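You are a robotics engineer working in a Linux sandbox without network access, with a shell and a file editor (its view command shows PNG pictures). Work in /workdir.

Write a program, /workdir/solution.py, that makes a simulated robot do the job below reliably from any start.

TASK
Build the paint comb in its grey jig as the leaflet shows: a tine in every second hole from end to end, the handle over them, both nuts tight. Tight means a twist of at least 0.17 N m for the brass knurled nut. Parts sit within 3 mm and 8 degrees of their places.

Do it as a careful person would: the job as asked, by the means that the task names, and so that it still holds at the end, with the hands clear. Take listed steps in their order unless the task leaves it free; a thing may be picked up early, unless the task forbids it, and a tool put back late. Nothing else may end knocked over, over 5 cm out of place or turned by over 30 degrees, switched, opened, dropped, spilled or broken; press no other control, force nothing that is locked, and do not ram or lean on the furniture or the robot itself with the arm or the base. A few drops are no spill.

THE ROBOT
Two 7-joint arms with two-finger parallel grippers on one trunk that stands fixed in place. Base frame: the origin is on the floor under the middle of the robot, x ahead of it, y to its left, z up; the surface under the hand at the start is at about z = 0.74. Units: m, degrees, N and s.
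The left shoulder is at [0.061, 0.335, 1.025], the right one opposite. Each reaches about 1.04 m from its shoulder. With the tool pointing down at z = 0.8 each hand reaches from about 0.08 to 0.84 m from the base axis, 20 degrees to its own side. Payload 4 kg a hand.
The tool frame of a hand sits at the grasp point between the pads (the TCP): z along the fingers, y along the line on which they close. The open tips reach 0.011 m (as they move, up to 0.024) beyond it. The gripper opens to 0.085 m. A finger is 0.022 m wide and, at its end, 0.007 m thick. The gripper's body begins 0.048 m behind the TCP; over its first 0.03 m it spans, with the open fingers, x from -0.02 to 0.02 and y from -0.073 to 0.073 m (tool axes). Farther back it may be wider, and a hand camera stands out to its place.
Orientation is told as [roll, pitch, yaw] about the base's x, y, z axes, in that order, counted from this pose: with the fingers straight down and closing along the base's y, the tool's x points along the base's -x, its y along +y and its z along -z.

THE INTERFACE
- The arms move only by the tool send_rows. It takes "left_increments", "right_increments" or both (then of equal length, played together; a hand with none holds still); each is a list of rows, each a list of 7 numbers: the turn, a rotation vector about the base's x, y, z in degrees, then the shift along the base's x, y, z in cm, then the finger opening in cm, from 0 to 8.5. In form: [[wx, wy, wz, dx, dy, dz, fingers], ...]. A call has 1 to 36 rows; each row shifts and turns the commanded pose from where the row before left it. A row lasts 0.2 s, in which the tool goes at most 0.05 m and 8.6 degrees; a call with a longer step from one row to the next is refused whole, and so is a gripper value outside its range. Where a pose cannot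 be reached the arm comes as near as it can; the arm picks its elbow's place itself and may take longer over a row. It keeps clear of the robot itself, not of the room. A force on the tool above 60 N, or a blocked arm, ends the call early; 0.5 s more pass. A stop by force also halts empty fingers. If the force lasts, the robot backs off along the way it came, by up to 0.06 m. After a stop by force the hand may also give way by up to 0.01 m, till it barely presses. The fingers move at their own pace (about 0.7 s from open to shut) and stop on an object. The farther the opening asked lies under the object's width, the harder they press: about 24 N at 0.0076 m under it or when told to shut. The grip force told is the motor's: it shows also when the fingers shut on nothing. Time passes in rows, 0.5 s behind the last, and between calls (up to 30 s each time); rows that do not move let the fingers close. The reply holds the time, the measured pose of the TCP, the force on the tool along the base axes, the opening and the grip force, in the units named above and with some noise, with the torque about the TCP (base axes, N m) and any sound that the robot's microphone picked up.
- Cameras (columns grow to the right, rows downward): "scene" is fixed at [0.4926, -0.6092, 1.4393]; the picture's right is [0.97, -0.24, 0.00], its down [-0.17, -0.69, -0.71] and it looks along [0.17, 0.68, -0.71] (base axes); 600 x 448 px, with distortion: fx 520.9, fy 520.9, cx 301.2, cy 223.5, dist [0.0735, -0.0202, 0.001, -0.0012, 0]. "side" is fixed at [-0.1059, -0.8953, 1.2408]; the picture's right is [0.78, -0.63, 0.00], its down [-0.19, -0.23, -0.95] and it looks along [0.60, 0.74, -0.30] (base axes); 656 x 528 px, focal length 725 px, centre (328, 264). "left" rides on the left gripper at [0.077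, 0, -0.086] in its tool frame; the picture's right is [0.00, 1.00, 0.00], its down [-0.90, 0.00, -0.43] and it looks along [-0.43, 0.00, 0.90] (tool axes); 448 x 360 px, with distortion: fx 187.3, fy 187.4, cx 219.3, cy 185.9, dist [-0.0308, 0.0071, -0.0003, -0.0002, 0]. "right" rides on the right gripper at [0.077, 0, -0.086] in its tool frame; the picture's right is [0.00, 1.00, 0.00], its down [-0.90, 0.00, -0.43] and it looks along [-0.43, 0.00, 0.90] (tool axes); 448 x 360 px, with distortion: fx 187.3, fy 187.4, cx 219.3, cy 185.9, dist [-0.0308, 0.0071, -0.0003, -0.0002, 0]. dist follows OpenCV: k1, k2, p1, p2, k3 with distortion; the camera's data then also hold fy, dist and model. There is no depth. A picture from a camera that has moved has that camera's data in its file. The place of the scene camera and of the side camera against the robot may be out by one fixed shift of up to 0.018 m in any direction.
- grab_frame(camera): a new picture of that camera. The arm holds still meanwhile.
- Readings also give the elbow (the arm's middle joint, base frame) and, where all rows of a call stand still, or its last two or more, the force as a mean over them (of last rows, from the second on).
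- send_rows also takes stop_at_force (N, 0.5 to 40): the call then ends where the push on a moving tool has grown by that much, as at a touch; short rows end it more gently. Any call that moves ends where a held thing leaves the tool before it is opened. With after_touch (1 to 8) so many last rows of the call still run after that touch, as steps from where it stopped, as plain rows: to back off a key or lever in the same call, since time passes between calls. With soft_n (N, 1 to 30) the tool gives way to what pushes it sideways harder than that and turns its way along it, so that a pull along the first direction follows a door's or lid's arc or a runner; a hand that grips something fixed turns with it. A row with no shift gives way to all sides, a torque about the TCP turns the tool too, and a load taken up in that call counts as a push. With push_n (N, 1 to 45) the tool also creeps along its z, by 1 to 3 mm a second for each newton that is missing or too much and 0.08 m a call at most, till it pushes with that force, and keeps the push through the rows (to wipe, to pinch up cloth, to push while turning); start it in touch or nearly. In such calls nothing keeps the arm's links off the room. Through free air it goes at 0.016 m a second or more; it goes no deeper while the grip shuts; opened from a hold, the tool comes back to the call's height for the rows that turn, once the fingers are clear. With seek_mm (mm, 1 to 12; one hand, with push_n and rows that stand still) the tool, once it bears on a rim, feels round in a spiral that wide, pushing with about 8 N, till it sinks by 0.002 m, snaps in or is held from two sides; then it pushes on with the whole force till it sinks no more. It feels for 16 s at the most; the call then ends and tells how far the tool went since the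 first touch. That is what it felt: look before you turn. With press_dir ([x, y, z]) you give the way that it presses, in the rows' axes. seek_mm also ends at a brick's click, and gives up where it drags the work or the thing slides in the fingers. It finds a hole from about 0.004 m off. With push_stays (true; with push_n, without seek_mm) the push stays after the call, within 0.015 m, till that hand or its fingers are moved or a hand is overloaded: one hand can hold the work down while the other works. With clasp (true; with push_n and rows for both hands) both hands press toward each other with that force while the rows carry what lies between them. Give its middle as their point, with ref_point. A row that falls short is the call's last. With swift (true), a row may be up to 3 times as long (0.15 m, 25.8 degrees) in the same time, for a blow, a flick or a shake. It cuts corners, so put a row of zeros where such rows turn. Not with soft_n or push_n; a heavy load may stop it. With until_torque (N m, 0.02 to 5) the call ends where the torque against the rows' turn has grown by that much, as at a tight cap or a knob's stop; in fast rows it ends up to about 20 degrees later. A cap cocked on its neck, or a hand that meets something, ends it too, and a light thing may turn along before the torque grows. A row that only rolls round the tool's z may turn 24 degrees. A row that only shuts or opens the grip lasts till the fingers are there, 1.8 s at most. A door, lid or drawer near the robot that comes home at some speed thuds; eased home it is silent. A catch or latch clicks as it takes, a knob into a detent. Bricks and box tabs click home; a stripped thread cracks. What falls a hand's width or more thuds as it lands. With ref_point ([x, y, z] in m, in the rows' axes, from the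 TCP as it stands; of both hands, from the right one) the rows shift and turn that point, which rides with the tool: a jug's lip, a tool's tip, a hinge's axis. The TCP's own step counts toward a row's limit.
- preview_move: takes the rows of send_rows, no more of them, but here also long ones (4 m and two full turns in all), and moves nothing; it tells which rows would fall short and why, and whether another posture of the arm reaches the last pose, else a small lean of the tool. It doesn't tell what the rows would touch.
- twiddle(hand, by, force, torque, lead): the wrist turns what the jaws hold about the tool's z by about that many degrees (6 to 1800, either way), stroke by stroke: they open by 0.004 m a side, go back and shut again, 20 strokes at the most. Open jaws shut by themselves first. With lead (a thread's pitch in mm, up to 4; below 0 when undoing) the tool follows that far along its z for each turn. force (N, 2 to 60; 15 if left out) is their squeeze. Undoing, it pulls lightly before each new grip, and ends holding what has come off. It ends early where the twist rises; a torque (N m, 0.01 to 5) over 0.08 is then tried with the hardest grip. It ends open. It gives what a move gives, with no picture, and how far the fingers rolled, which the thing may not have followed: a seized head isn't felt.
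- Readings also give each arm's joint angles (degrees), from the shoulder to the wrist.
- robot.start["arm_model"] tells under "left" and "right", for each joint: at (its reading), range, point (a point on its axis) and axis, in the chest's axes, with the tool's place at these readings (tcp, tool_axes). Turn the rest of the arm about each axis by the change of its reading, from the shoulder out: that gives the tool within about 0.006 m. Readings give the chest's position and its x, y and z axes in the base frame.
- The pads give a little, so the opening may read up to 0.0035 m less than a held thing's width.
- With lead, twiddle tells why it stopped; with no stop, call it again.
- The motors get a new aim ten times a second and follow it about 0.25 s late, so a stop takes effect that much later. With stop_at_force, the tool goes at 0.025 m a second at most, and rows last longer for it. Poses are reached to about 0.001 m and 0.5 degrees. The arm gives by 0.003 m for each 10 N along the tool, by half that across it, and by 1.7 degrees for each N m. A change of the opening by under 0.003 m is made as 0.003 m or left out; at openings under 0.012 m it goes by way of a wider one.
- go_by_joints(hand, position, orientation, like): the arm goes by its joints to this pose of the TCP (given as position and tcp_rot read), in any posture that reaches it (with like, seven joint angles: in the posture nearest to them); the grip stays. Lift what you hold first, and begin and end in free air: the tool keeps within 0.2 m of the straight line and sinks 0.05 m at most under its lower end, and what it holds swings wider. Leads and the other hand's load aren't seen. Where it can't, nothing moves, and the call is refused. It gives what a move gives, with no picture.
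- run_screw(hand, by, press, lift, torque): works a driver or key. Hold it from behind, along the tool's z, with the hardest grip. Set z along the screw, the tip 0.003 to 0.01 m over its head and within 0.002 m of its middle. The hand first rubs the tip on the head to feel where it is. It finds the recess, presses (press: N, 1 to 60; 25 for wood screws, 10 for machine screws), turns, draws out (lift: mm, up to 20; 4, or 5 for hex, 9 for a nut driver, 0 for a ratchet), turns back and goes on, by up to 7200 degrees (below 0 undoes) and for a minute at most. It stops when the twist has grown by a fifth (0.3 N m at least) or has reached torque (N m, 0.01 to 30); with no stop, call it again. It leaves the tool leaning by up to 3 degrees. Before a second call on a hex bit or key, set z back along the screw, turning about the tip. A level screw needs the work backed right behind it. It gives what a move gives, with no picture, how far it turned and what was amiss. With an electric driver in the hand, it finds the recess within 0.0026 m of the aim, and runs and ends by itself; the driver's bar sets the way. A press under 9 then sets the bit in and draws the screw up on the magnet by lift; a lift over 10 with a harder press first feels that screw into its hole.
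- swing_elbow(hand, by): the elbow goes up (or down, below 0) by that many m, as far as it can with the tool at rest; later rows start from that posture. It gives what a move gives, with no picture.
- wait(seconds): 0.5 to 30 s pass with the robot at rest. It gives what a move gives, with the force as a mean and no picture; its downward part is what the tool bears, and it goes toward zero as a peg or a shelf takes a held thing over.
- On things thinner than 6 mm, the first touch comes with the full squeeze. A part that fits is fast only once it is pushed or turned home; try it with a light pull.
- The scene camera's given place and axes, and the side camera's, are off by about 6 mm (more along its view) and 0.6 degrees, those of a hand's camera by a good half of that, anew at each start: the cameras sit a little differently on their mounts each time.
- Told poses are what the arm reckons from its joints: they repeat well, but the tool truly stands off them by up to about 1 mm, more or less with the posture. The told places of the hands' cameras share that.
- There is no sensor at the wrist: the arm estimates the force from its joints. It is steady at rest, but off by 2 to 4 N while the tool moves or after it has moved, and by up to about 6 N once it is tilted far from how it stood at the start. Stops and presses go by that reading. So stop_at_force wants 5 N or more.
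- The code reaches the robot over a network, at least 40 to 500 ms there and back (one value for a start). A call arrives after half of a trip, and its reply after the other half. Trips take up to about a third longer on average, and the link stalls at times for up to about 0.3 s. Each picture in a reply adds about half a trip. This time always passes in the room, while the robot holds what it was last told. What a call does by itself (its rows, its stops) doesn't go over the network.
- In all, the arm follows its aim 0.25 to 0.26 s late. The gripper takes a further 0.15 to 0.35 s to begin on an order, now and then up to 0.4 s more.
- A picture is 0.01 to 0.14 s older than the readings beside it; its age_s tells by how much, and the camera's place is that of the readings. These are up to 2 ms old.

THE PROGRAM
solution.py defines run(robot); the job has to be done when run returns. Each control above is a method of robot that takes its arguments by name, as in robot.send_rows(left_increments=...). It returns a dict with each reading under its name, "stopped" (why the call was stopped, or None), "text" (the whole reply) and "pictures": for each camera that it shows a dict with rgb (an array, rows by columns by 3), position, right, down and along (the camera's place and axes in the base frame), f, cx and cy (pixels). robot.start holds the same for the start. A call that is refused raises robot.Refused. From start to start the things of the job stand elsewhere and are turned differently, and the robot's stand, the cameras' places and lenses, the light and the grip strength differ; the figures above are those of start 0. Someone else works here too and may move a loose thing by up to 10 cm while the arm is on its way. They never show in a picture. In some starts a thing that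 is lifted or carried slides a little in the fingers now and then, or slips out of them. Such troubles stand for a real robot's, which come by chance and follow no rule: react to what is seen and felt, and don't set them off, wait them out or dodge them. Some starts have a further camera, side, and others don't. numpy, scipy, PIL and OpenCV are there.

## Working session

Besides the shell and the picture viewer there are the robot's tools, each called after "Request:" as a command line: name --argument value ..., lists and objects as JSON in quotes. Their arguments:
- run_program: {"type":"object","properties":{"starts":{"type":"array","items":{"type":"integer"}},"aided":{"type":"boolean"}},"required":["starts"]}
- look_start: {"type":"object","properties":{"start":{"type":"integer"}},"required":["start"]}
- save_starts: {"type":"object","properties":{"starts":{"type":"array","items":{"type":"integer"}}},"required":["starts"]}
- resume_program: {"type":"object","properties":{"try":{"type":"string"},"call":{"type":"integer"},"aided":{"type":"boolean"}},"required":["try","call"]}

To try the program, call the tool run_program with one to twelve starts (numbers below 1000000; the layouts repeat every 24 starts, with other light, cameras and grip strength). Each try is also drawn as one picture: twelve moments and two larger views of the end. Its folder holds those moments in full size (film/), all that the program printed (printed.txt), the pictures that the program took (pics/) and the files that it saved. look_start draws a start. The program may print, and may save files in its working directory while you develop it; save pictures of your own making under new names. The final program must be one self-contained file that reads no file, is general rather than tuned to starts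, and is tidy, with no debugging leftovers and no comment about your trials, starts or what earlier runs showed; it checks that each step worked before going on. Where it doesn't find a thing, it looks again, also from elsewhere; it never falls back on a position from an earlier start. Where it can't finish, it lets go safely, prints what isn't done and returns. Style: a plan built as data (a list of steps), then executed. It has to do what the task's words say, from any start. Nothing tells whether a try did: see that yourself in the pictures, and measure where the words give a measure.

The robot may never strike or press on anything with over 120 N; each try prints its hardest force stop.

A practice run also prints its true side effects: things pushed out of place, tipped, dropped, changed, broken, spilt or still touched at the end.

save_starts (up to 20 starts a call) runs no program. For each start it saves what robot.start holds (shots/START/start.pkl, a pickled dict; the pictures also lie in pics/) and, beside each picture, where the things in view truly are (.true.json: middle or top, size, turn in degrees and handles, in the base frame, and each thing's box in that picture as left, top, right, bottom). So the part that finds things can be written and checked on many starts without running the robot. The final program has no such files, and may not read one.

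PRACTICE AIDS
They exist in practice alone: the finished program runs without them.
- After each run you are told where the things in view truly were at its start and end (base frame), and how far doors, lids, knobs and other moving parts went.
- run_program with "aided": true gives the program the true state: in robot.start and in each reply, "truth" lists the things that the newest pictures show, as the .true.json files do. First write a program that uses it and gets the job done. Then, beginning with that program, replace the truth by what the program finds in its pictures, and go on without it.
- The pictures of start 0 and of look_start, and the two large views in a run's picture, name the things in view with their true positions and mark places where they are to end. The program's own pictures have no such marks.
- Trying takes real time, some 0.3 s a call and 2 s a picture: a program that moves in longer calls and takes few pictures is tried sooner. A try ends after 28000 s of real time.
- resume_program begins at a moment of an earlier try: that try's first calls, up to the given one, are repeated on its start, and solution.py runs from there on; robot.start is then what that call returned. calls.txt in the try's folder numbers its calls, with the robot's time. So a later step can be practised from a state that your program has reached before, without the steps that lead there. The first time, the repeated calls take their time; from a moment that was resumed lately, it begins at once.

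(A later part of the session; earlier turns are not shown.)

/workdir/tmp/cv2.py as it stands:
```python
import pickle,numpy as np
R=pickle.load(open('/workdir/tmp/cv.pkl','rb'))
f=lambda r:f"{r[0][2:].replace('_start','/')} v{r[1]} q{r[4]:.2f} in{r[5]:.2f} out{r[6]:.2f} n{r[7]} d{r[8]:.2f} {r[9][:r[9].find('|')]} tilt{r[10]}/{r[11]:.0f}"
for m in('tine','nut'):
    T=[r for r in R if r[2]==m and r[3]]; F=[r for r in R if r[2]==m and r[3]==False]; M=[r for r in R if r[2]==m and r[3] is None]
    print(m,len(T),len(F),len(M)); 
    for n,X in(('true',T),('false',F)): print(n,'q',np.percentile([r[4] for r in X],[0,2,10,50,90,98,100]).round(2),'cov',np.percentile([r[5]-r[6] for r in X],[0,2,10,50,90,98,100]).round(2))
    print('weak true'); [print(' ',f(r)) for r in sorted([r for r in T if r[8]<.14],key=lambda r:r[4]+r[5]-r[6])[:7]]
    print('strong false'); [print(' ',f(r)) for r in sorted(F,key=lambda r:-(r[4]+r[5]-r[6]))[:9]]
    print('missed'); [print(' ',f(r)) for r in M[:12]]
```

```bash
cd /workdir; ls; wc -l src/*.py; cat build.py; cat src/a_geo.py
```

```text
build.py
dev
pics
runs
shots
solution.py
src
start0
tmp
  270 src/a_geo.py
  454 src/b_vis.py
  239 src/c_hand.py
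  112 src/d_plan.py
  557 src/e_job.py
 1632 total
"""build.py final | dev [stop=N] [resume=RUN:STEP]"""
import sys,pickle,glob
src=''.join(open(f).read() for f in sorted(glob.glob('/workdir/src/[a-z]_*.py')))
opt=dict(a.split('=') for a in sys.argv[2:])
if sys.argv[1]=='final':
    out=''.join(l for l in src.splitlines(True) if '#DBG' not in l)
else:
    res=None
    if 'resume' in opt:
        r,k=opt['resume'].split(':'); res=pickle.load(open(f'/workdir/runs/{r}/ckpt.pkl','rb'))[int(k)]; print('resume at call',res[1])
    out=src+open('/workdir/dev/dbg.py').read()+f"RESUME={res!r}\nSTOP_AT={opt.get('stop',99)}\n"+(open(opt['extra']).read() if 'extra' in opt else '')
open('/workdir/solution.py','w').write(out); compile(out,'solution.py','exec'); print(len(out.splitlines()),'lines')
"""Builds the paint comb in its jig: the bar, five tines, the handle and two nuts.

Poses are 4 x 4 matrices in the base frame, lengths are in metres and angles in degrees.
The frame of a hand sits at the TCP, with z towards the wrist, y along the line on which
the fingers close and x away from the camera. The frame of a thing sits under its middle,
with x along its length; that of a tine sits under its head.
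"""
import copy
from dataclasses import dataclass, replace
from functools import lru_cache
from itertools import product
from math import acos, asin, atan2, cos, degrees, hypot, radians, sin, tan

import cv2
import numpy as np
from scipy import fft, ndimage
from scipy.spatial import ConvexHull, cKDTree
from scipy.spatial.transform import Rotation


# ------------------------------------------------------------------ geometry

def frame(position=(0, 0, 0), yaw=0.0, lean=0.0, roll=0.0):
    """A pose; with a positive lean a hand's fingers point forwards, along its x."""
    (cy, sy), (cl, sl), (cr, sr) = ((cos(radians(angle)), sin(radians(angle))) for angle in (yaw, lean, roll))
    return np.array([[cy * cl, -cy * sl * sr - sy * cr, sy * sr - cy * sl * cr, position[0]],
                     [sy * cl, cy * cr - sy * sl * sr, -sy * sl * cr - cy * sr, position[1]],
                     [sl, cl * sr, cl * cr, position[2]],
                     [0, 0, 0, 1.0]])


def shift(x=0.0, y=0.0, z=0.0):
    return frame((x, y, z))


def raised(pose, height):
    return shift(z=height) @ pose


def angles(pose):
    """Yaw, lean and roll of a pose."""
    return np.degrees([atan2(pose[1, 0], pose[0, 0]), atan2(pose[2, 0], hypot(*pose[:2, 0])), atan2(*pose[2, 1:3])])


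def bearing(vector):
    return degrees(atan2(vector[1], vector[0]))


def nudge(step):
    """The small motion given by a shift and a rotation vector in radians."""
    pose = np.eye(4)
    pose[:3, :3] = cv2.Rodrigues(np.array(step[3:], float))[0]
    pose[:3, 3] = step[:3]
    return pose


def inverse(pose):
    return np.linalg.inv(pose)


def apply(pose, points):
    return np.asarray(points, float) @ pose[:3, :3].T + pose[:3, 3]


def apart(one, other):
    """The level distance between two poses."""
    return float(np.linalg.norm(one[:2, 3] - other[:2, 3]))


def turn_between(one, other):
    return degrees(acos(np.clip((np.sum(one[:3, :3] * other[:3, :3]) - 1) / 2, -1, 1)))


def tilt(pose):
    return degrees(acos(np.clip(pose[2, 2], -1, 1)))


def wrap(angle, period=360.0):
    return (angle + period / 2) % period - period / 2


def longest_direction(points, weights=None):
    return np.linalg.eigh(np.cov(np.transpose(points), aweights=weights))[1][:, -1]


def leeway(x, y, z, roll=0.0, lean=0.0, yaw=0.0):
    """How far a pose may be out along and about its own axes, in millimetres and degrees."""
    return np.r_[np.array([x, y, z]) / 1000, np.radians([roll, lean, yaw])]


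def ramp(value, low, high):
    return np.clip((value - low) / (high - low), 0, 1)


def box(xs, ys, zs):
    return np.array([(x, y, z) for x in xs for y in ys for z in zs], float)


def drum(radius, zs, x=0.0):
    turn = np.linspace(0, 2 * np.pi, 20, endpoint=False)
    return np.array([(x + radius * np.cos(a), radius * np.sin(a), z) for a in turn for z in zs])


def span(half):
    return -half, half


# ------------------------------------------------------------------ the things

TABLE = 0.740
BOARD = TABLE + 0.009
NEAR_EDGE = 0.345             # nothing is laid on the table nearer to the robot than this
RACK_HEIGHT = 0.050
POCKET_FLOOR = 0.052          # over the table
POCKET_DEPTH = 0.009
BAR_HEIGHT = 0.016
HOLE_PITCH = 0.0175
STUD_PLACES = (-0.094, 0.094)
STUD_HEIGHT = 0.031
SHAFT = 0.048
HEAD_HEIGHT = 0.011
LYING_TILT = 84.5             # of a tine that lies on its head's rim and its tip
LYING_HEIGHT = 0.0068         # of the middle of its head then
PLATE_HEIGHT = 0.019          # of the handle, where the nuts bear
NUT_HEIGHT = 0.011
THREAD_PITCH = 0.001
THREAD_LENGTH = 0.006         # from where a nut first rests down to the handle


@dataclass(frozen=True)
class Grip:
    """A place on a thing for the fingers."""
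    centre: tuple
    axis: int                 # the axis of the thing along which they close; on round things any across its z
    width: float
    depth: float              # how far the fingertips go past the centre
    cost: float = 0.0


@dataclass(frozen=True, eq=False)
class Model:
    name: str
    tint: str                 # the colour class of its surface
    solids: tuple             # convex pieces, as their corners
    plan: tuple               # length and width seen from above, and the height of that outline
    levels: tuple             # the heights at which it stands upright, the likeliest first
    freedom: np.ndarray       # how far it may be from a first guess
    least_score: float
    count: int = 1
    rods: tuple = ()          # thin steel parts, which its silhouette leaves out: x, radius and the ends' heights
    holes: tuple = ()
    bore: float = 0.0
    grips: tuple = ()

    @property
    def is_round(self):
        return self.plan[0] == self.plan[1]

    @property
    def middle(self):
        return np.array([0, 0, max(solid[:, 2].max() for solid in self.solids) / 2])

    def placed(self, pose):
        rods = [drum(radius, heights, x) for x, radius, heights in self.rods]
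        return [apply(pose, solid) for solid in (*self.solids, *rods)]

    def moved(self, pose):
        return replace(self, solids=tuple(apply(pose, solid) for solid in self.solids), rods=(),
                       holes=tuple(apply(pose, hole) for hole in self.holes))


JIG = Model("jig", "dark",
            (box(span(0.135), span(0.05), (0, 0.010)),
             *(box((s * 0.0875, s * 0.1158), span(0.0205), (0.010, POCKET_FLOOR + POCKET_DEPTH)) for s in (-1, 1))),
            (0.27, 0.10, 0.010), (TABLE,), leeway(10, 10, 0, 0, 0, 4), 0.6)
BAR = Model("bar", "beech", (box(span(0.11), span(0.014), (0, BAR_HEIGHT)),),
            (0.22, 0.030, 0.012), (BOARD, TABLE), leeway(10, 10, 5, 0, 1.5, 4), 0.55,
            rods=tuple((x, 0.003, (BAR_HEIGHT, BAR_HEIGHT + STUD_HEIGHT)) for x in STUD_PLACES),
            holes=tuple((k * HOLE_PITCH, 0, BAR_HEIGHT) for k in range(-4, 5)), bore=0.0044,
            grips=tuple(Grip((x, 0, 0.008), axis, width, depth, 400 * abs(x)) for x in (0, -0.03, 0.03, -0.06, 0.06)
                        for axis, width, depth in ((1, 0.028, 0.004), (2, BAR_HEIGHT, 0.001))))
HANDLE = Model("handle", "teal",
               (box(span(0.1098), span(0.0138), (HEAD_HEIGHT, PLATE_HEIGHT)),
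                box(span(0.042), span(0.0077), (PLATE_HEIGHT, 0.0442)),
                *(box((s * 0.082, s * 0.1098), span(0.0138), (0, HEAD_HEIGHT)) for s in (-1, 1))),
               (0.22, 0.030, 0.017), (BOARD, TABLE), leeway(10, 10, 5, 0, 2.5, 4), 0.55,
               holes=tuple((x, 0, PLATE_HEIGHT) for x in STUD_PLACES), bore=0.007,
               grips=(Grip((0, 0, 0.0316), 1, 0.018, 0.0086),
                      *(Grip((x, 0, 0.0278), 2, 0.0335, 0.003, 400 * abs(x)) for x in (0, -0.028, 0.028)),
                      *(Grip((x, 0, 0.015), 1, 0.028, 0.004, 40 + 400 * abs(x)) for x in (0, -0.06, 0.06))))
RACK = Model("rack", "beech", (box(span(0.11), span(0.011), (0, RACK_HEIGHT)),),
             (0.22, 0.030, 0.040), (BOARD,), leeway(10, 10, 0, 0, 0, 4), 0.5)
TINE = Model("tine", "green", (drum(0.0063, (0, HEAD_HEIGHT)),),
             (0.014, 0.014, 0.0055), (BOARD + RACK_HEIGHT, TABLE + POCKET_FLOOR + BAR_HEIGHT), leeway(5, 5, 0), 0.6,
             count=5, rods=((0, 0.002, (-SHAFT, 0)),),
             grips=(Grip((0, 0, 0.0055), 1, 0.013, 0.0038),
                    *(Grip((0, 0, z), 1, 0.004, 0.0045 + z / 15, 150) for z in (-0.02, -0.038))))
NUT = Model("nut", "brass", (drum(0.0123, (0, NUT_HEIGHT)),),
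            (0.026, 0.026, 0.0055), (BOARD, TABLE), leeway(5, 5, 0), 0.6, count=2,
            grips=(Grip((0, 0, 0.0055), 1, 0.0245, 0.0035),))


@lru_cache(maxsize=64)
def filling(model):
    """Points that fill a thing."""
    points = []
    for solid in model.placed(np.eye(4)):
        low, high = solid.min(0), solid.max(0)
        inside = box(*(np.linspace(a, b, int((b - a) / 0.008) + 2) for a, b in zip(low, high)))
        if len(solid) > 8:
            out = inside[:, :2] - (low + high)[:2] / 2
            inside[:, :2] -= out * (1 - (high - low)[0] / np.maximum(2 * np.hypot(*out.T), (high - low)[0]))[:, None]
        points.append(inside)
    return np.vstack(points)


# ------------------------------------------------------------------ the gripper

def fingertip(opening):
    """How far the fingertips reach beyond the TCP."""
    return np.sqrt(0.0568 ** 2 - (opening / 2 - 0.00545) ** 2) - 0.032


def finger_solids(opening):
    """The fingers and their links, as convex pieces in the frame of the hand."""
    tip, half = -fingertip(opening), opening / 2
    solids = [box(span(0.02), span(0.04), (0.055, 0.08))]
    for s in (-1, 1):
        pad = box(span(0.011), (s * half, s * (half + 0.007)), (tip, tip + 0.038))
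        back = box(span(0.008), (s * (half + 0.007), s * (half + 0.018)), (tip + 0.014, tip + 0.05))
        joint = box(span(0.0195), (s * (half + 0.003), s * (half + 0.016)), (tip + 0.044, tip + 0.06))
        link = box(span(0.014), (s * (half + 0.016), s * (half + 0.036)), (tip + 0.046, tip + 0.06))
        knuckle = box(span(0.0195), (s * 0.010, s * (0.045 + half / 2)), (0.066, 0.08))
        solids += [np.vstack([pad, back]), np.vstack([joint, link, knuckle])]
    return solids


@lru_cache
def gripper_hulls(opening):
    body = box(span(0.045), span(0.045), (0.08, 0.25))
    camera = box((-0.105, -0.04), span(0.045), (0.072, 0.125))
    return [(solid, np.unique(ConvexHull(solid).equations.round(6), axis=0))
            for solid in finger_solids(opening) + [body, camera]]


def lowest(solids):
    return min(solid[:, 2].min() for solid in solids)


def underside(hand_pose, opening):
    """The height of the gripper's lowest point."""
    return lowest(apply(hand_pose, solid) for solid, _ in gripper_hulls(opening))


def clearance(hand_pose, opening, points):
    """The distance from the gripper to the nearest of the points, up to a centimetre; those under it do not count."""
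    local = apply(inverse(hand_pose), points[points[:, 2] > underside(hand_pose, opening) - 0.001])
    local = local[(abs(local[:, 1]) < 0.09) & (abs(local[:, 0] + 0.03) < 0.085)]
    return min((faces[:, :3] @ local.T + faces[:, 3:]).max(0).min(initial=0.01) for _, faces in gripper_hulls(opening))


@lru_cache(maxsize=None)
def grasp(grip, lean):
    """The pose of a leaning hand, counted from a grip's centre, which lies midway between the pads' edges."""
    slope = max(tan(radians(abs(lean))), 1e-6)
    ahead = (min(grip.depth / slope, 0.022 * hypot(1, slope) - grip.depth * slope) - grip.depth * slope) / 2
    sign = 1 if lean > 0 else -1
    return frame((-sign * ahead, 0, -grip.depth), lean=lean) @ shift(sign * 0.011, 0, fingertip(grip.width))
```

```bash
cd /workdir; cat src/b_vis.py
```

```text
# ------------------------------------------------------------------ seeing

class View:
    """One picture of a hand's camera, with its colour classes and the part that the hand hides."""

    def __init__(self, picture, hand_pose, opening, mount):
        u, _, vt = np.linalg.svd(np.array([picture["right"], picture["down"], picture["along"]], float).T)
        self.told = np.eye(4)
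        self.told[:3, :3], self.told[:3, 3] = u @ vt, picture["position"]
        self.focal = np.array([picture["f"], picture.get("fy", picture["f"])])
        self.centre = np.array([picture["cx"], picture["cy"]])
        self.dist = np.array(picture.get("dist", np.zeros(5)), float)
        self.remount(mount)
        self.rgb = cv2.GaussianBlur(np.asarray(picture["rgb"], np.float32), (0, 0), 0.6)
        self.open = np.ones(self.rgb.shape[:2], np.float32)
        self.hide([apply(hand_pose, solid) for solid in finger_solids(opening)])
        self.tints = self._classify()
        self.items = remember_view(picture, hand_pose, opening, mount) #DBG

    def remount(self, mount):
        self.camera = self.told @ mount
        self.to_camera = inverse(self.camera)

    def _classify(self):
        """Colour classes from 0 to 1, judged against the grey of the table."""
        shades = np.log(self.rgb + 4) @ np.float32([(1, 0, 1 / 3), (-1, -1, 1 / 3), (0, 1, 1 / 3)])
        red, blue, light = np.moveaxis(shades, 2, 0)
        table = (self.open > 0) & (abs(red) < 0.15) & (abs(blue - 0.05) < 0.14) & (light > 4.5) & (light < 5.45)
        if table.sum() > 500:
            red, blue, light = np.moveaxis(shades - np.median(shades[table], 0), 2, 0)
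        else:
            red, blue, light = red, blue - 0.05, light - 5.0
        plain = ramp(abs(red) + abs(blue - 0.03), 0.30, 0.18)
        yellow = ramp(-blue - 1.6 * red, 0.12, 0.35) * ramp(red, -0.12, -0.02)
        return {"dark": ramp(light, -0.05, -0.55) * plain,
                "beech": ramp(red + 0.35 * blue, 0.085, 0.145) * ramp(red, 0.10, 0.18),
                "teal": ramp(red, -0.08, -0.35) * ramp(blue - 0.3 * red, -0.08, 0.04),
                "green": ramp(red, 0.05, -0.30) * ramp(blue - 0.3 * red, -0.03, -0.12),
                "brass": np.maximum(yellow, ramp(light, 0.33, 0.45) * ramp(red, 0.14, 0.08))}

    def project(self, points):
        local = apply(self.to_camera, points)
        depth = np.maximum(local[..., 2], 0.005)
        x, y = np.clip(local[..., 0] / depth, -9, 9), np.clip(local[..., 1] / depth, -9, 9)
        k1, k2, p1, p2, k3 = self.dist
        r = np.minimum(x * x + y * y, 3.0)
        scale = 1 + r * (k1 + r * (k2 + r * k3))
        return np.stack([x * scale + 2 * p1 * x * y + p2 * (r + 2 * x * x),
                         y * scale + 2 * p2 * x * y + p1 * (r + 2 * y * y)], -1) * self.focal + self.centre

    def hide(self, solids):
        """Leaves out the parts of the picture that these convex solids cover."""
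        for solid in solids:
            hull = cv2.convexHull(np.round(self.project(solid)).astype(np.int32))
            cv2.fillConvexPoly(self.open, hull, 0.0)
            cv2.polylines(self.open, [hull], True, 0.0, 3)

    def without(self, solids, above=0.0):
        view = copy.copy(self)
        view.open = self.open.copy()
        view.hide([solid for solid in solids if solid[:, 2].max() > above])
        return view

    @staticmethod
    def sample(image, pixels):
        pixels = np.asarray(pixels, np.float32)
        flat = pixels.reshape(len(pixels), -1, 2)
        values = cv2.remap(np.asarray(image, np.float32), flat[..., 0], flat[..., 1], cv2.INTER_LINEAR)
        return values.reshape(pixels.shape[:-1] + image.shape[2:])

    def shows(self, pixels):
        return self.sample(self.open, pixels) > 0.99


@dataclass
class Marks:
    """Points of a model, each measured in a view along one direction."""
    view: View
    points: np.ndarray
    directions: np.ndarray
    places: np.ndarray
    spread: float             # pixels
    worth: np.ndarray         # what each mark adds to the proof of the sides, and of the ends

    def misses(self, pose):
        return (self.view.project(apply(pose, self.points)) * self.directions).sum(1) - self.places

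    def agreement(self, pose):
        sides, ends = self.worth[abs(self.misses(pose)) < 1.2].sum(0)
        return min(sides, 1) * (0.4 + 0.6 * min(ends, 1))


def outline(view, model, pose):
    """Points on the model's silhouette and the outward directions there."""
    hulls = []
    for solid in model.solids:
        pixels = view.project(apply(pose, solid))
        order = cv2.convexHull(pixels.astype(np.float32), returnPoints=False).ravel()
        corners, pixels = solid[order], pixels[order]
        sides = np.roll(pixels, -1, 0) - pixels
        lengths = np.linalg.norm(sides, axis=1) + 1e-9
        hulls.append((corners, pixels, np.c_[sides[:, 1], -sides[:, 0]] / lengths[:, None], lengths))
    points, directions = [], []
    for corners, _, normals, lengths in hulls:
        counts = np.clip(np.round(lengths / 2.5), 1, 80).astype(int)
        side = np.repeat(np.arange(len(counts)), counts)
        along = np.concatenate([(np.arange(n) + 0.5) / n for n in counts])[:, None]
        points.append(corners[side] * (1 - along) + np.roll(corners, -1, 0)[side] * along)
        directions.append(normals[side])
    points, directions = np.vstack(points), np.vstack(directions)
    beyond = view.project(apply(pose, points)) + 0.7 * directions
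    free = np.ones(len(points), bool)
    for _, pixels, normals, _ in hulls:
        free &= (beyond @ normals.T - (pixels * normals).sum(1)).max(1) > 0
    return points[free], directions[free]


def profiles(view, model, pose, reach):
    """Looks along lines across the silhouette. Returns its marks, the lines' steps and how edge-like these are."""
    points, directions = outline(view, model, pose)
    pixels = view.project(apply(pose, points))
    steps = np.arange(-reach - 2, reach + 2.1, 0.5)
    lines = pixels[:, None] + steps[None, :, None] * directions[:, None]
    colour, tint, shown = view.sample(view.rgb, lines), view.sample(view.tints[model.tint], lines), view.shows(lines)
    slope = np.linalg.norm(colour[:, 2:] - colour[:, :-2], axis=2)
    crest = (slope / (ndimage.maximum_filter1d(slope, 7) + 1e-6)) ** 2
    sharp = slope / (ndimage.uniform_filter1d(colour[:, 1:-1].mean(2), 13) + 4)
    # beside a dark thing there may be a shadow that is darker still
    if model.tint == "dark":
        leaving = ramp(tint[:, :-8], 0.0, 0.2) * ramp(sharp[:, 3:-3], 0.03, 0.11)
    else:
        leaving = ramp(tint[:, :-8] - tint[:, 8:], 0.1, 0.5) * ramp(sharp[:, 3:-3], 0.005, 0.04)
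    shown = shown[:, :-8] & shown[:, 8:]
    merit = np.where(shown, crest[:, 3:-3] * leaving, 0.25)
    in_view = shown[:, shown.shape[1] // 2]
    lengthwise = view.project(apply(pose, points + (0.001, 0, 0))) - pixels
    at_end = abs((lengthwise * directions).sum(1)) > 0.6 * np.linalg.norm(lengthwise, axis=1)
    groups = np.c_[~at_end, at_end] | model.is_round
    worth = groups / np.maximum(groups[in_view].sum(0), np.maximum(groups.sum(0) * (0.4, 0.25), 1))
    return Marks(view, points, directions, (pixels * directions).sum(1), 0.5, worth), steps[4:-4], merit


def edge_marks(view, model, pose, reach):
    """Finds the model's silhouette within reach pixels of where the pose puts it."""
    marks, steps, merit = profiles(view, model, pose, reach + 1)
    best = (merit * np.exp(-0.5 * (steps / (reach + 0.5)) ** 2))[:, 2:-2].argmax(1)
    window = best[:, None] + np.arange(5)
    peak = np.take_along_axis(merit, window, 1)
    weights = np.maximum(peak - 0.4 * peak.max(1, keepdims=True), 0) + 1e-9
    found = peak[:, 2] > 0.35
    places = marks.places + (weights * steps[window]).sum(1) / weights.sum(1)
    worth = marks.worth[found]
    if model.is_round:
        worth[:, 1] = 1 / max(found.sum(), 1)
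    return Marks(view, marks.points[found], marks.directions[found], places[found], marks.spread, worth)


def hole_marks(view, model, pose, reach):
    """Finds the model's holes, as colourless spots, within reach pixels of where the pose puts them."""
    points, places, expected = [], [], 0
    for hole in model.holes:
        centre = apply(pose, hole)
        pixel = view.project(centre)
        radius = view.focal[0] * model.bore / 2 / max(apply(view.to_camera, centre)[2], 0.05)
        size = int(reach + 1.7 * radius + 3)
        grid = np.dstack(np.meshgrid(np.arange(-size, size + 1), np.arange(-size, size + 1))) + np.round(pixel)
        distance = np.linalg.norm(grid - pixel, axis=2)
        if radius < 1.4 or not view.shows(grid)[distance < radius + 2].all():
            continue
        expected += 1
        colour = view.sample(view.rgb, grid) @ np.float32((-1, 1, 0) if model.tint == "teal" else (1, 0, -1))
        palest = np.where(distance <= reach, cv2.GaussianBlur(colour, (0, 0), 0.6 * radius), np.inf).argmin()
        spot = grid.reshape(-1, 2)[palest]
        for _ in range(2):
            distance = np.linalg.norm(grid - spot, axis=2)
            core, ring = distance < 1.2 * radius + 1.2, abs(distance - 1.3 * radius - 2) < 1
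            around = np.median(colour[ring])
            depth = around - colour[core].min()
            weights = ramp(around - colour, 0.25 * depth, 0.6 * depth + 1e-6) * core + 1e-9
            spot = (weights[..., None] * grid).sum((0, 1)) / weights.sum()
        if depth > 0.15 * around > 0 and np.percentile(colour[ring], 15) > around - 0.6 * depth:
            points += [hole, hole]
            places += list(spot)
    return Marks(view, np.reshape(points, (-1, 3)), np.tile(np.eye(2), (len(points) // 2, 1)), np.array(places),
                 0.15, np.full((len(points), 2), 0.5 / max(expected, 1)))


def gradient(misses, freedom, step):
    """How the misses change when each part of a step changes by as much as it is free to."""
    error = misses(step)
    return np.array([misses(step + 0.01 * change) - error for change in np.diag(freedom)[freedom > 0]]).T / 0.01


def solve(misses, freedom, step):
    """Improves a step by robust least squares; each of its parts is expected to lie within its freedom."""
    free, slopes = freedom > 0, gradient(misses, freedom, step)
    scaled = step[free] / freedom[free]
    error = misses(step) - slopes @ scaled
    for tolerance in (8, 4, 2, 2, 2):
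        weights = 1 / (1 + ((error + slopes @ scaled) / tolerance) ** 2)
        scaled = -np.linalg.solve(slopes.T @ (weights[:, None] * slopes) + np.eye(free.sum()),
                                  slopes.T @ (weights * error))
    step = np.zeros(len(step))
    step[free] = scaled * freedom[free]
    return step


def consensus(sights, guess, freedom):
    """The step from a guess that puts most of the silhouettes on edges. A sight is a view and a model."""
    reach, slopes, merits = 24, [], []
    for view, model in sights:
        marks, _, merit = profiles(view, model, guess, reach)
        slopes.append(gradient(lambda step: marks.misses(guess @ nudge(step)), freedom, np.zeros(6)))
        merits.append(merit * (marks.worth @ (0.6, 0.4))[:, None] / len(sights))
    slopes, merits = np.vstack(slopes).astype(np.float32), np.vstack(merits)
    scatter = np.random.default_rng(0).normal(size=(2400, slopes.shape[1])).astype(np.float32)
    best, rows = 0 * scatter[:1], np.arange(len(slopes))
    for scale in (1, 0.3, 0.1, 0.04):
        blur = np.clip(0.4 * scale * np.linalg.norm(slopes, axis=1).mean(), 1, 6)
        trials = np.vstack([best, np.resize(best, scatter.shape) + scale * scatter])
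        columns = np.clip(2 * (trials @ slopes.T + reach) + 0.5, 0, 4 * reach).astype(np.intp)
        scores = ndimage.gaussian_filter1d(merits, blur)[rows, columns].sum(1) * np.hypot(1, blur / 2)
        best = trials[np.argsort(0.01 * (trials ** 2).sum(1) - scores)[:int(60 * scale) + 4]]
    step = np.zeros(6)
    step[freedom > 0] = best[0] * freedom[freedom > 0]
    return step


def polish(sights, guess, freedom, step, finder, reaches):
    """Draws a step from a guess onto marks. Returns the step and how well it agrees, from 0 to 1."""
    for reach in reaches:
        found = [finder(view, model, guess @ nudge(step), reach) for view, model in sights]
        step = solve(lambda trial: np.concatenate([marks.misses(guess @ nudge(trial)) / marks.spread for marks in found]),
                     freedom, step)
    return step, np.mean([marks.agreement(guess @ nudge(step)) for marks in found])


def fit(sights, guess, freedom):
    """Fits a thing by its silhouette and then, more finely, by its holes. Returns its pose and a score up to 1."""
    sights = [(view, model) for view, model in sights
              if view.shows(view.project(apply(guess, filling(model)))).mean() > 0.1]
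    if not sights:
        return guess, 0.0
    step, score = polish(sights, guess, freedom, consensus(sights, guess, freedom), edge_marks, (2, 1.5))
    pose = guess @ nudge(step)
    drilled = [(view, model) for view, model in sights if model.holes]
    if drilled and score > 0.2:
        step, agreement = polish(drilled, pose, freedom / 4, np.zeros(6), hole_marks, (3, 2))
        if agreement > 0.6:
            return pose @ nudge(step), score + 0.3 * (1 - score)
    return pose, score


def refit(view, model, guess, freedom):
    return fit([(view, model)], guess, freedom)


def recheck(view, model, pose, freedom):
    """Fits a thing again, however it lies, with a freedom that is counted from the level."""
    level = frame(pose[:3, 3], angles(pose)[0])
    lie = inverse(level) @ pose
    found, score = refit(view, model.moved(lie), level, freedom)
    return found @ lie, score


def candidates(view, model, level, around, radius):
    """Level poses, best first, where the model's plan covers a patch of its own colour."""
    length, width, height = model.plan
    cell = 0.003 if length > 0.1 else 0.0015
    count = fft.next_fast_len(int((2 * radius + length + 0.03) / cell))
    axis = (np.arange(count) - count // 2) * cell
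    x, y = np.meshgrid(axis, axis)
    pixels = view.project(np.dstack([x + around[0], y + around[1], np.full(x.shape, level + height)]))
    evidence = (view.sample(view.tints[model.tint], pixels) - 0.4) * view.shows(pixels)
    spectrum = fft.rfft2(evidence.astype(np.float32))
    best, yaws = np.full(x.shape, -1.0), np.zeros(x.shape)
    for yaw in np.arange(0, 180, 4) if length > width else [0]:
        c, s = np.cos(np.radians(yaw)), np.sin(np.radians(yaw))
        outside = (np.maximum(abs(c * x + s * y) - length / 2, abs(c * y - s * x) - width / 2)
                   if length > width else np.hypot(x, y) - width / 2)
        inner, band = outside < 0, (outside > 0.003) & (outside < 0.003 + min(0.012, width / 2))
        kernel = fft.ifftshift(inner / inner.sum() - band / band.sum()).astype(np.float32)
        score = fft.irfft2(spectrum * fft.rfft2(kernel), x.shape)
        yaws[score > best] = yaw
        best = np.maximum(best, score)
    best[np.hypot(x, y) > radius] = -1
    poses = []
    while len(poses) < model.count + 2 and best.max() > 0.25:
        k = np.unravel_index(best.argmax(), best.shape)
        poses.append(frame((x[k] + around[0], y[k] + around[1], level), yaws[k]))
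        best[np.hypot(x - x[k], y - y[k]) < max(0.015, length / 3)] = -1
    return poses


def distinct(model, fits):
    """Of poses with their scores, the good ones that are not the same thing again, the surest first."""
    poses = []
    for pose, score in sorted(fits, key=lambda entry: -entry[1]):
        if score > model.least_score and all(apart(pose, other) > model.plan[1] * 0.7 for other in poses):
            poses.append(pose)
    return poses[:model.count]


def find(view, model, around, radius):
    """The poses of the upright things of this kind that one view shows within a radius of a pose."""
    fits = [refit(view, model, guess, model.freedom)
            for guess in candidates(view, model, model.levels[0], around[:2, 3], radius)]
    trace("find", model.name, [(brief(p), round(q, 2)) for p, q in fits if q > 0.3]) #DBG
    view.items += [(model, p, "%.2f" % q) for p, q in fits] #DBG
    return distinct(model, fits)


def rod_evidence(views, starts, ends, radius):
    """How much each of these lines looks like a thin steel rod, from 0 to 1."""
    points = starts[:, None] + np.linspace(0.1, 0.95, 12)[:, None] * (ends - starts)[:, None]
    total, count = 0.0, 5.0
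    for view in views:
        pixels = view.project(points)
        along = pixels[:, -1] - pixels[:, 0]
        length = np.linalg.norm(along, axis=1, keepdims=True) + 1e-6
        half = view.focal[0] * radius / np.maximum(apply(view.to_camera, points)[..., 2:], 0.05)
        across = half * (-1, -0.45, 0, 0.45, 1) + (-1.8, 0, 0, 0, 1.8)
        lines = pixels[:, :, None] + across[..., None] * (along[:, ::-1] * (1, -1) / length)[:, None, None]
        shades = view.sample(view.rgb, lines) @ np.float32([(1 / 3, 1), (1 / 3, 0), (1 / 3, -1)])
        inner, outer = shades[:, :, 1:-1], shades[:, :, (0, -1)]
        brighter, darker = inner.max(2) - outer.max(2), outer.min(2) - inner.min(2)
        excess = np.maximum(brighter[..., 0], 0) + np.maximum(darker, 0).sum(2)
        shown = view.shows(pixels) & (length > 5 * half[:, 0])
        total = total + (ramp(excess / (outer[..., 0].mean(2) + 20), 0.02, 0.25) * shown).sum(1)
        count = count + shown.sum(1)
    return total / count


def carve(views, model, around, radius, solids):
    """Lumps of the model's colour that the views agree on, each as its middle and its longest direction."""
    cell = 0.003 if model.is_round else 0.005
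    axis = np.arange(-radius, radius, cell)
    grid = np.stack(np.meshgrid(axis + around[0, 3], axis + around[1, 3], np.arange(TABLE + 0.003, 0.89, cell)), -1)
    votes = 0
    for view in views:
        tinted = ramp(view.tints[model.tint], 0.2, 0.6)
        votes = votes + view.sample(tinted * view.open - 0.7 * (1 - tinted) * view.without(solids).open, view.project(grid))
    labels, _ = ndimage.label(votes > 1.2)
    lumps = []
    for number, part in enumerate(ndimage.find_objects(labels), 1):
        inside = labels[part] == number
        points, weights = grid[part][inside], (votes[part][inside] - 1) ** 2
        if 0.02 < len(points) * cell ** 3 / np.prod(np.ptp(np.vstack(model.solids), axis=0)) < 12:
            lumps.append((weights.sum(), np.average(points, 0, weights), longest_direction(points, weights)))
    return [lump[1:] for lump in sorted(lumps, key=lambda lump: -lump[0])[:model.count + 3]]


def fit_upright(views, model, middle):
    """Fits a round thing that stands upright about there; it is set on its level if that is near."""
    sights = [(view, model) for view in views]
    pose, score = fit(sights, frame(middle - model.middle), leeway(3, 3, 4))
    level = min(model.levels, key=lambda level: abs(level - pose[2, 3]))
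    if abs(level - pose[2, 3]) < 0.003:
        return fit(sights, raised(pose, level - pose[2, 3]), leeway(2, 2, 0))
    return pose, score


def fit_tine(views, middle, _):
    """Fits a tine by its head and, unless it hangs in a hole, by its shaft."""
    def shaft(yaws, leans):
        poses = np.array([frame(middle, yaw, lean) for yaw in yaws for lean in leans])
        poses = poses[middle[2] - poses[:, 2, 2] * (SHAFT + TINE.middle[2]) > TABLE - 0.004]
        evidence = rod_evidence(views, middle - poses[:, :3, 2] * 0.008, middle - poses[:, :3, 2] * (SHAFT + 0.004), 0.002)
        return poses[evidence.argmax()] @ shift(*-TINE.middle), evidence.max()

    upright, score = fit_upright(views, TINE, middle)
    middle = apply(upright, TINE.middle)
    pose, evidence = shaft(range(0, 360, 4), range(0, 181, 4))
    if middle[2] > TINE.levels[0] and (evidence < 0.5 or tilt(pose) < 15):
        return upright, score
    for spread in (6, 3):
        pose, score = fit([(view, TINE) for view in views], pose, leeway(2, 2, 2))
        middle = apply(pose, TINE.middle)
        steps = np.linspace(-spread, spread, 13)
        pose, evidence = shaft(bearing(-pose[:3, 2]) + steps, tilt(pose) + 2 * steps)
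    trace("shaft", brief(pose), round(tilt(pose), 1), round(middle[2] * 1000, 1), round(score, 2), round(evidence, 2)) #DBG
    level = min((TABLE, BOARD), key=lambda level: abs(level + LYING_HEIGHT - middle[2]))
    if abs(level + LYING_HEIGHT - middle[2]) < 0.003:
        lean = LYING_TILT if abs(tilt(pose) - LYING_TILT) < 7 else tilt(pose)
        pose = frame((*middle[:2], level + LYING_HEIGHT), bearing(-pose[:3, 2]), lean) @ shift(*-TINE.middle)
    return pose, np.sqrt(score * ramp(evidence, 0.1, 0.5))


def fit_nut(views, middle, _):
    """Fits a nut that lies flat or else stands on its rim or leans."""
    pose, score = fit_upright(views, NUT, middle)
    if score > 0.7:
        return pose, score
    guesses = [frame(middle, yaw, lean) @ shift(*-NUT.middle) for lean in (30, 80) for yaw in range(0, 360, 45)]
    other, agreement = max((fit([(view, NUT) for view in views], guess, leeway(3, 3, 3, 12, 12)) for guess in guesses),
                           key=lambda entry: entry[1])
    return (other, agreement - 0.1) if agreement - 0.1 > score else (pose, score)


def fit_long(views, model, middle, direction):
    """Fits a long thing, trying each way in which it may be rolled about its length."""
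    sights = [(view, model) for view in views]
    fits = []
    for roll in (0, 90, -90, 30, -30, 60, -60, 120, -120, 150, -150, 180):
        guess = frame(middle, bearing(direction), degrees(asin(direction[2])), roll) @ shift(*-model.middle * 0.8)
        pose, score = fit(sights, guess, leeway(15, 5, 5, 10 if roll else 0, 3, 2))
        if score > 0.2:
            pose, score = fit(sights, pose, leeway(6, 2, 2, 5 if roll else 0, 1, 1))
        if model.rods:
            ends = np.array([apply(pose, [(x, 0, z) for z in heights]) for x, _, heights in model.rods])
            score *= 0.6 + 0.4 * ramp(rod_evidence(views, ends[:, 0], ends[:, 1], 0.003).mean(), 0.1, 0.6)
        fits.append((pose, score if roll else score + 0.1 * score))
        if fits[0][1] > 0.85:
            break
    return max(fits, key=lambda entry: entry[1])


def locate(views, model, around, radius, known):
    """Poses and scores of things of this kind, however they lie, that several views show among known things."""
    solids = [solid for other, pose in known for solid in other.placed(pose)]
    alike = [solid for other, pose in known if other.tint == model.tint for solid in other.placed(pose)[:len(other.solids)]]
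    views = [view.without(alike) for view in views]
    fits = []
    for middle, direction in carve(views, model, around, radius, solids):
        clear = [view.without(solids, above=middle[2] + 0.015) for view in views]
        fits.append(fit_tine(clear, middle, direction) if model is TINE else fit_nut(clear, middle, direction)
                    if model is NUT else fit_long(clear, model, middle, direction))
    trace("locate", model.name, [(brief(p), round(q, 2)) for p, q in fits]) #DBG
    for view in views: view.items += [(model, p, "%.2f" % q) for p, q in fits] #DBG
    return fits


def adjust_mount(things, freedom, points, sightings):
    """Finds how a camera truly sits on its hand from things that it saw from several sides.

    A sighting is a view, a thing's number and the pixels of these points of it.
    Returns the mount, the things as they were found and the typical miss in pixels.
    """
    def placed(step):
        return [thing @ nudge(part) for thing, part in zip(things, step[6:].reshape(-1, 6))]

    def misses(step):
        poses = placed(step)
        for view in {view for view, _, _ in sightings}:
            view.remount(nudge(step[:6]))
        return np.ravel([view.project(apply(poses[k], points)) - pixels for view, k, pixels in sightings])

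    freedom = np.r_[leeway(3, 3, 6, 0.4, 0.4, 0.4), np.tile(freedom, len(things))]
    step = np.zeros(len(freedom))
    for _ in range(4):
        step = solve(lambda trial: misses(trial) / 0.3, freedom, step)
    return nudge(step[:6]), placed(step), float(np.percentile(abs(misses(step)), 80))
```

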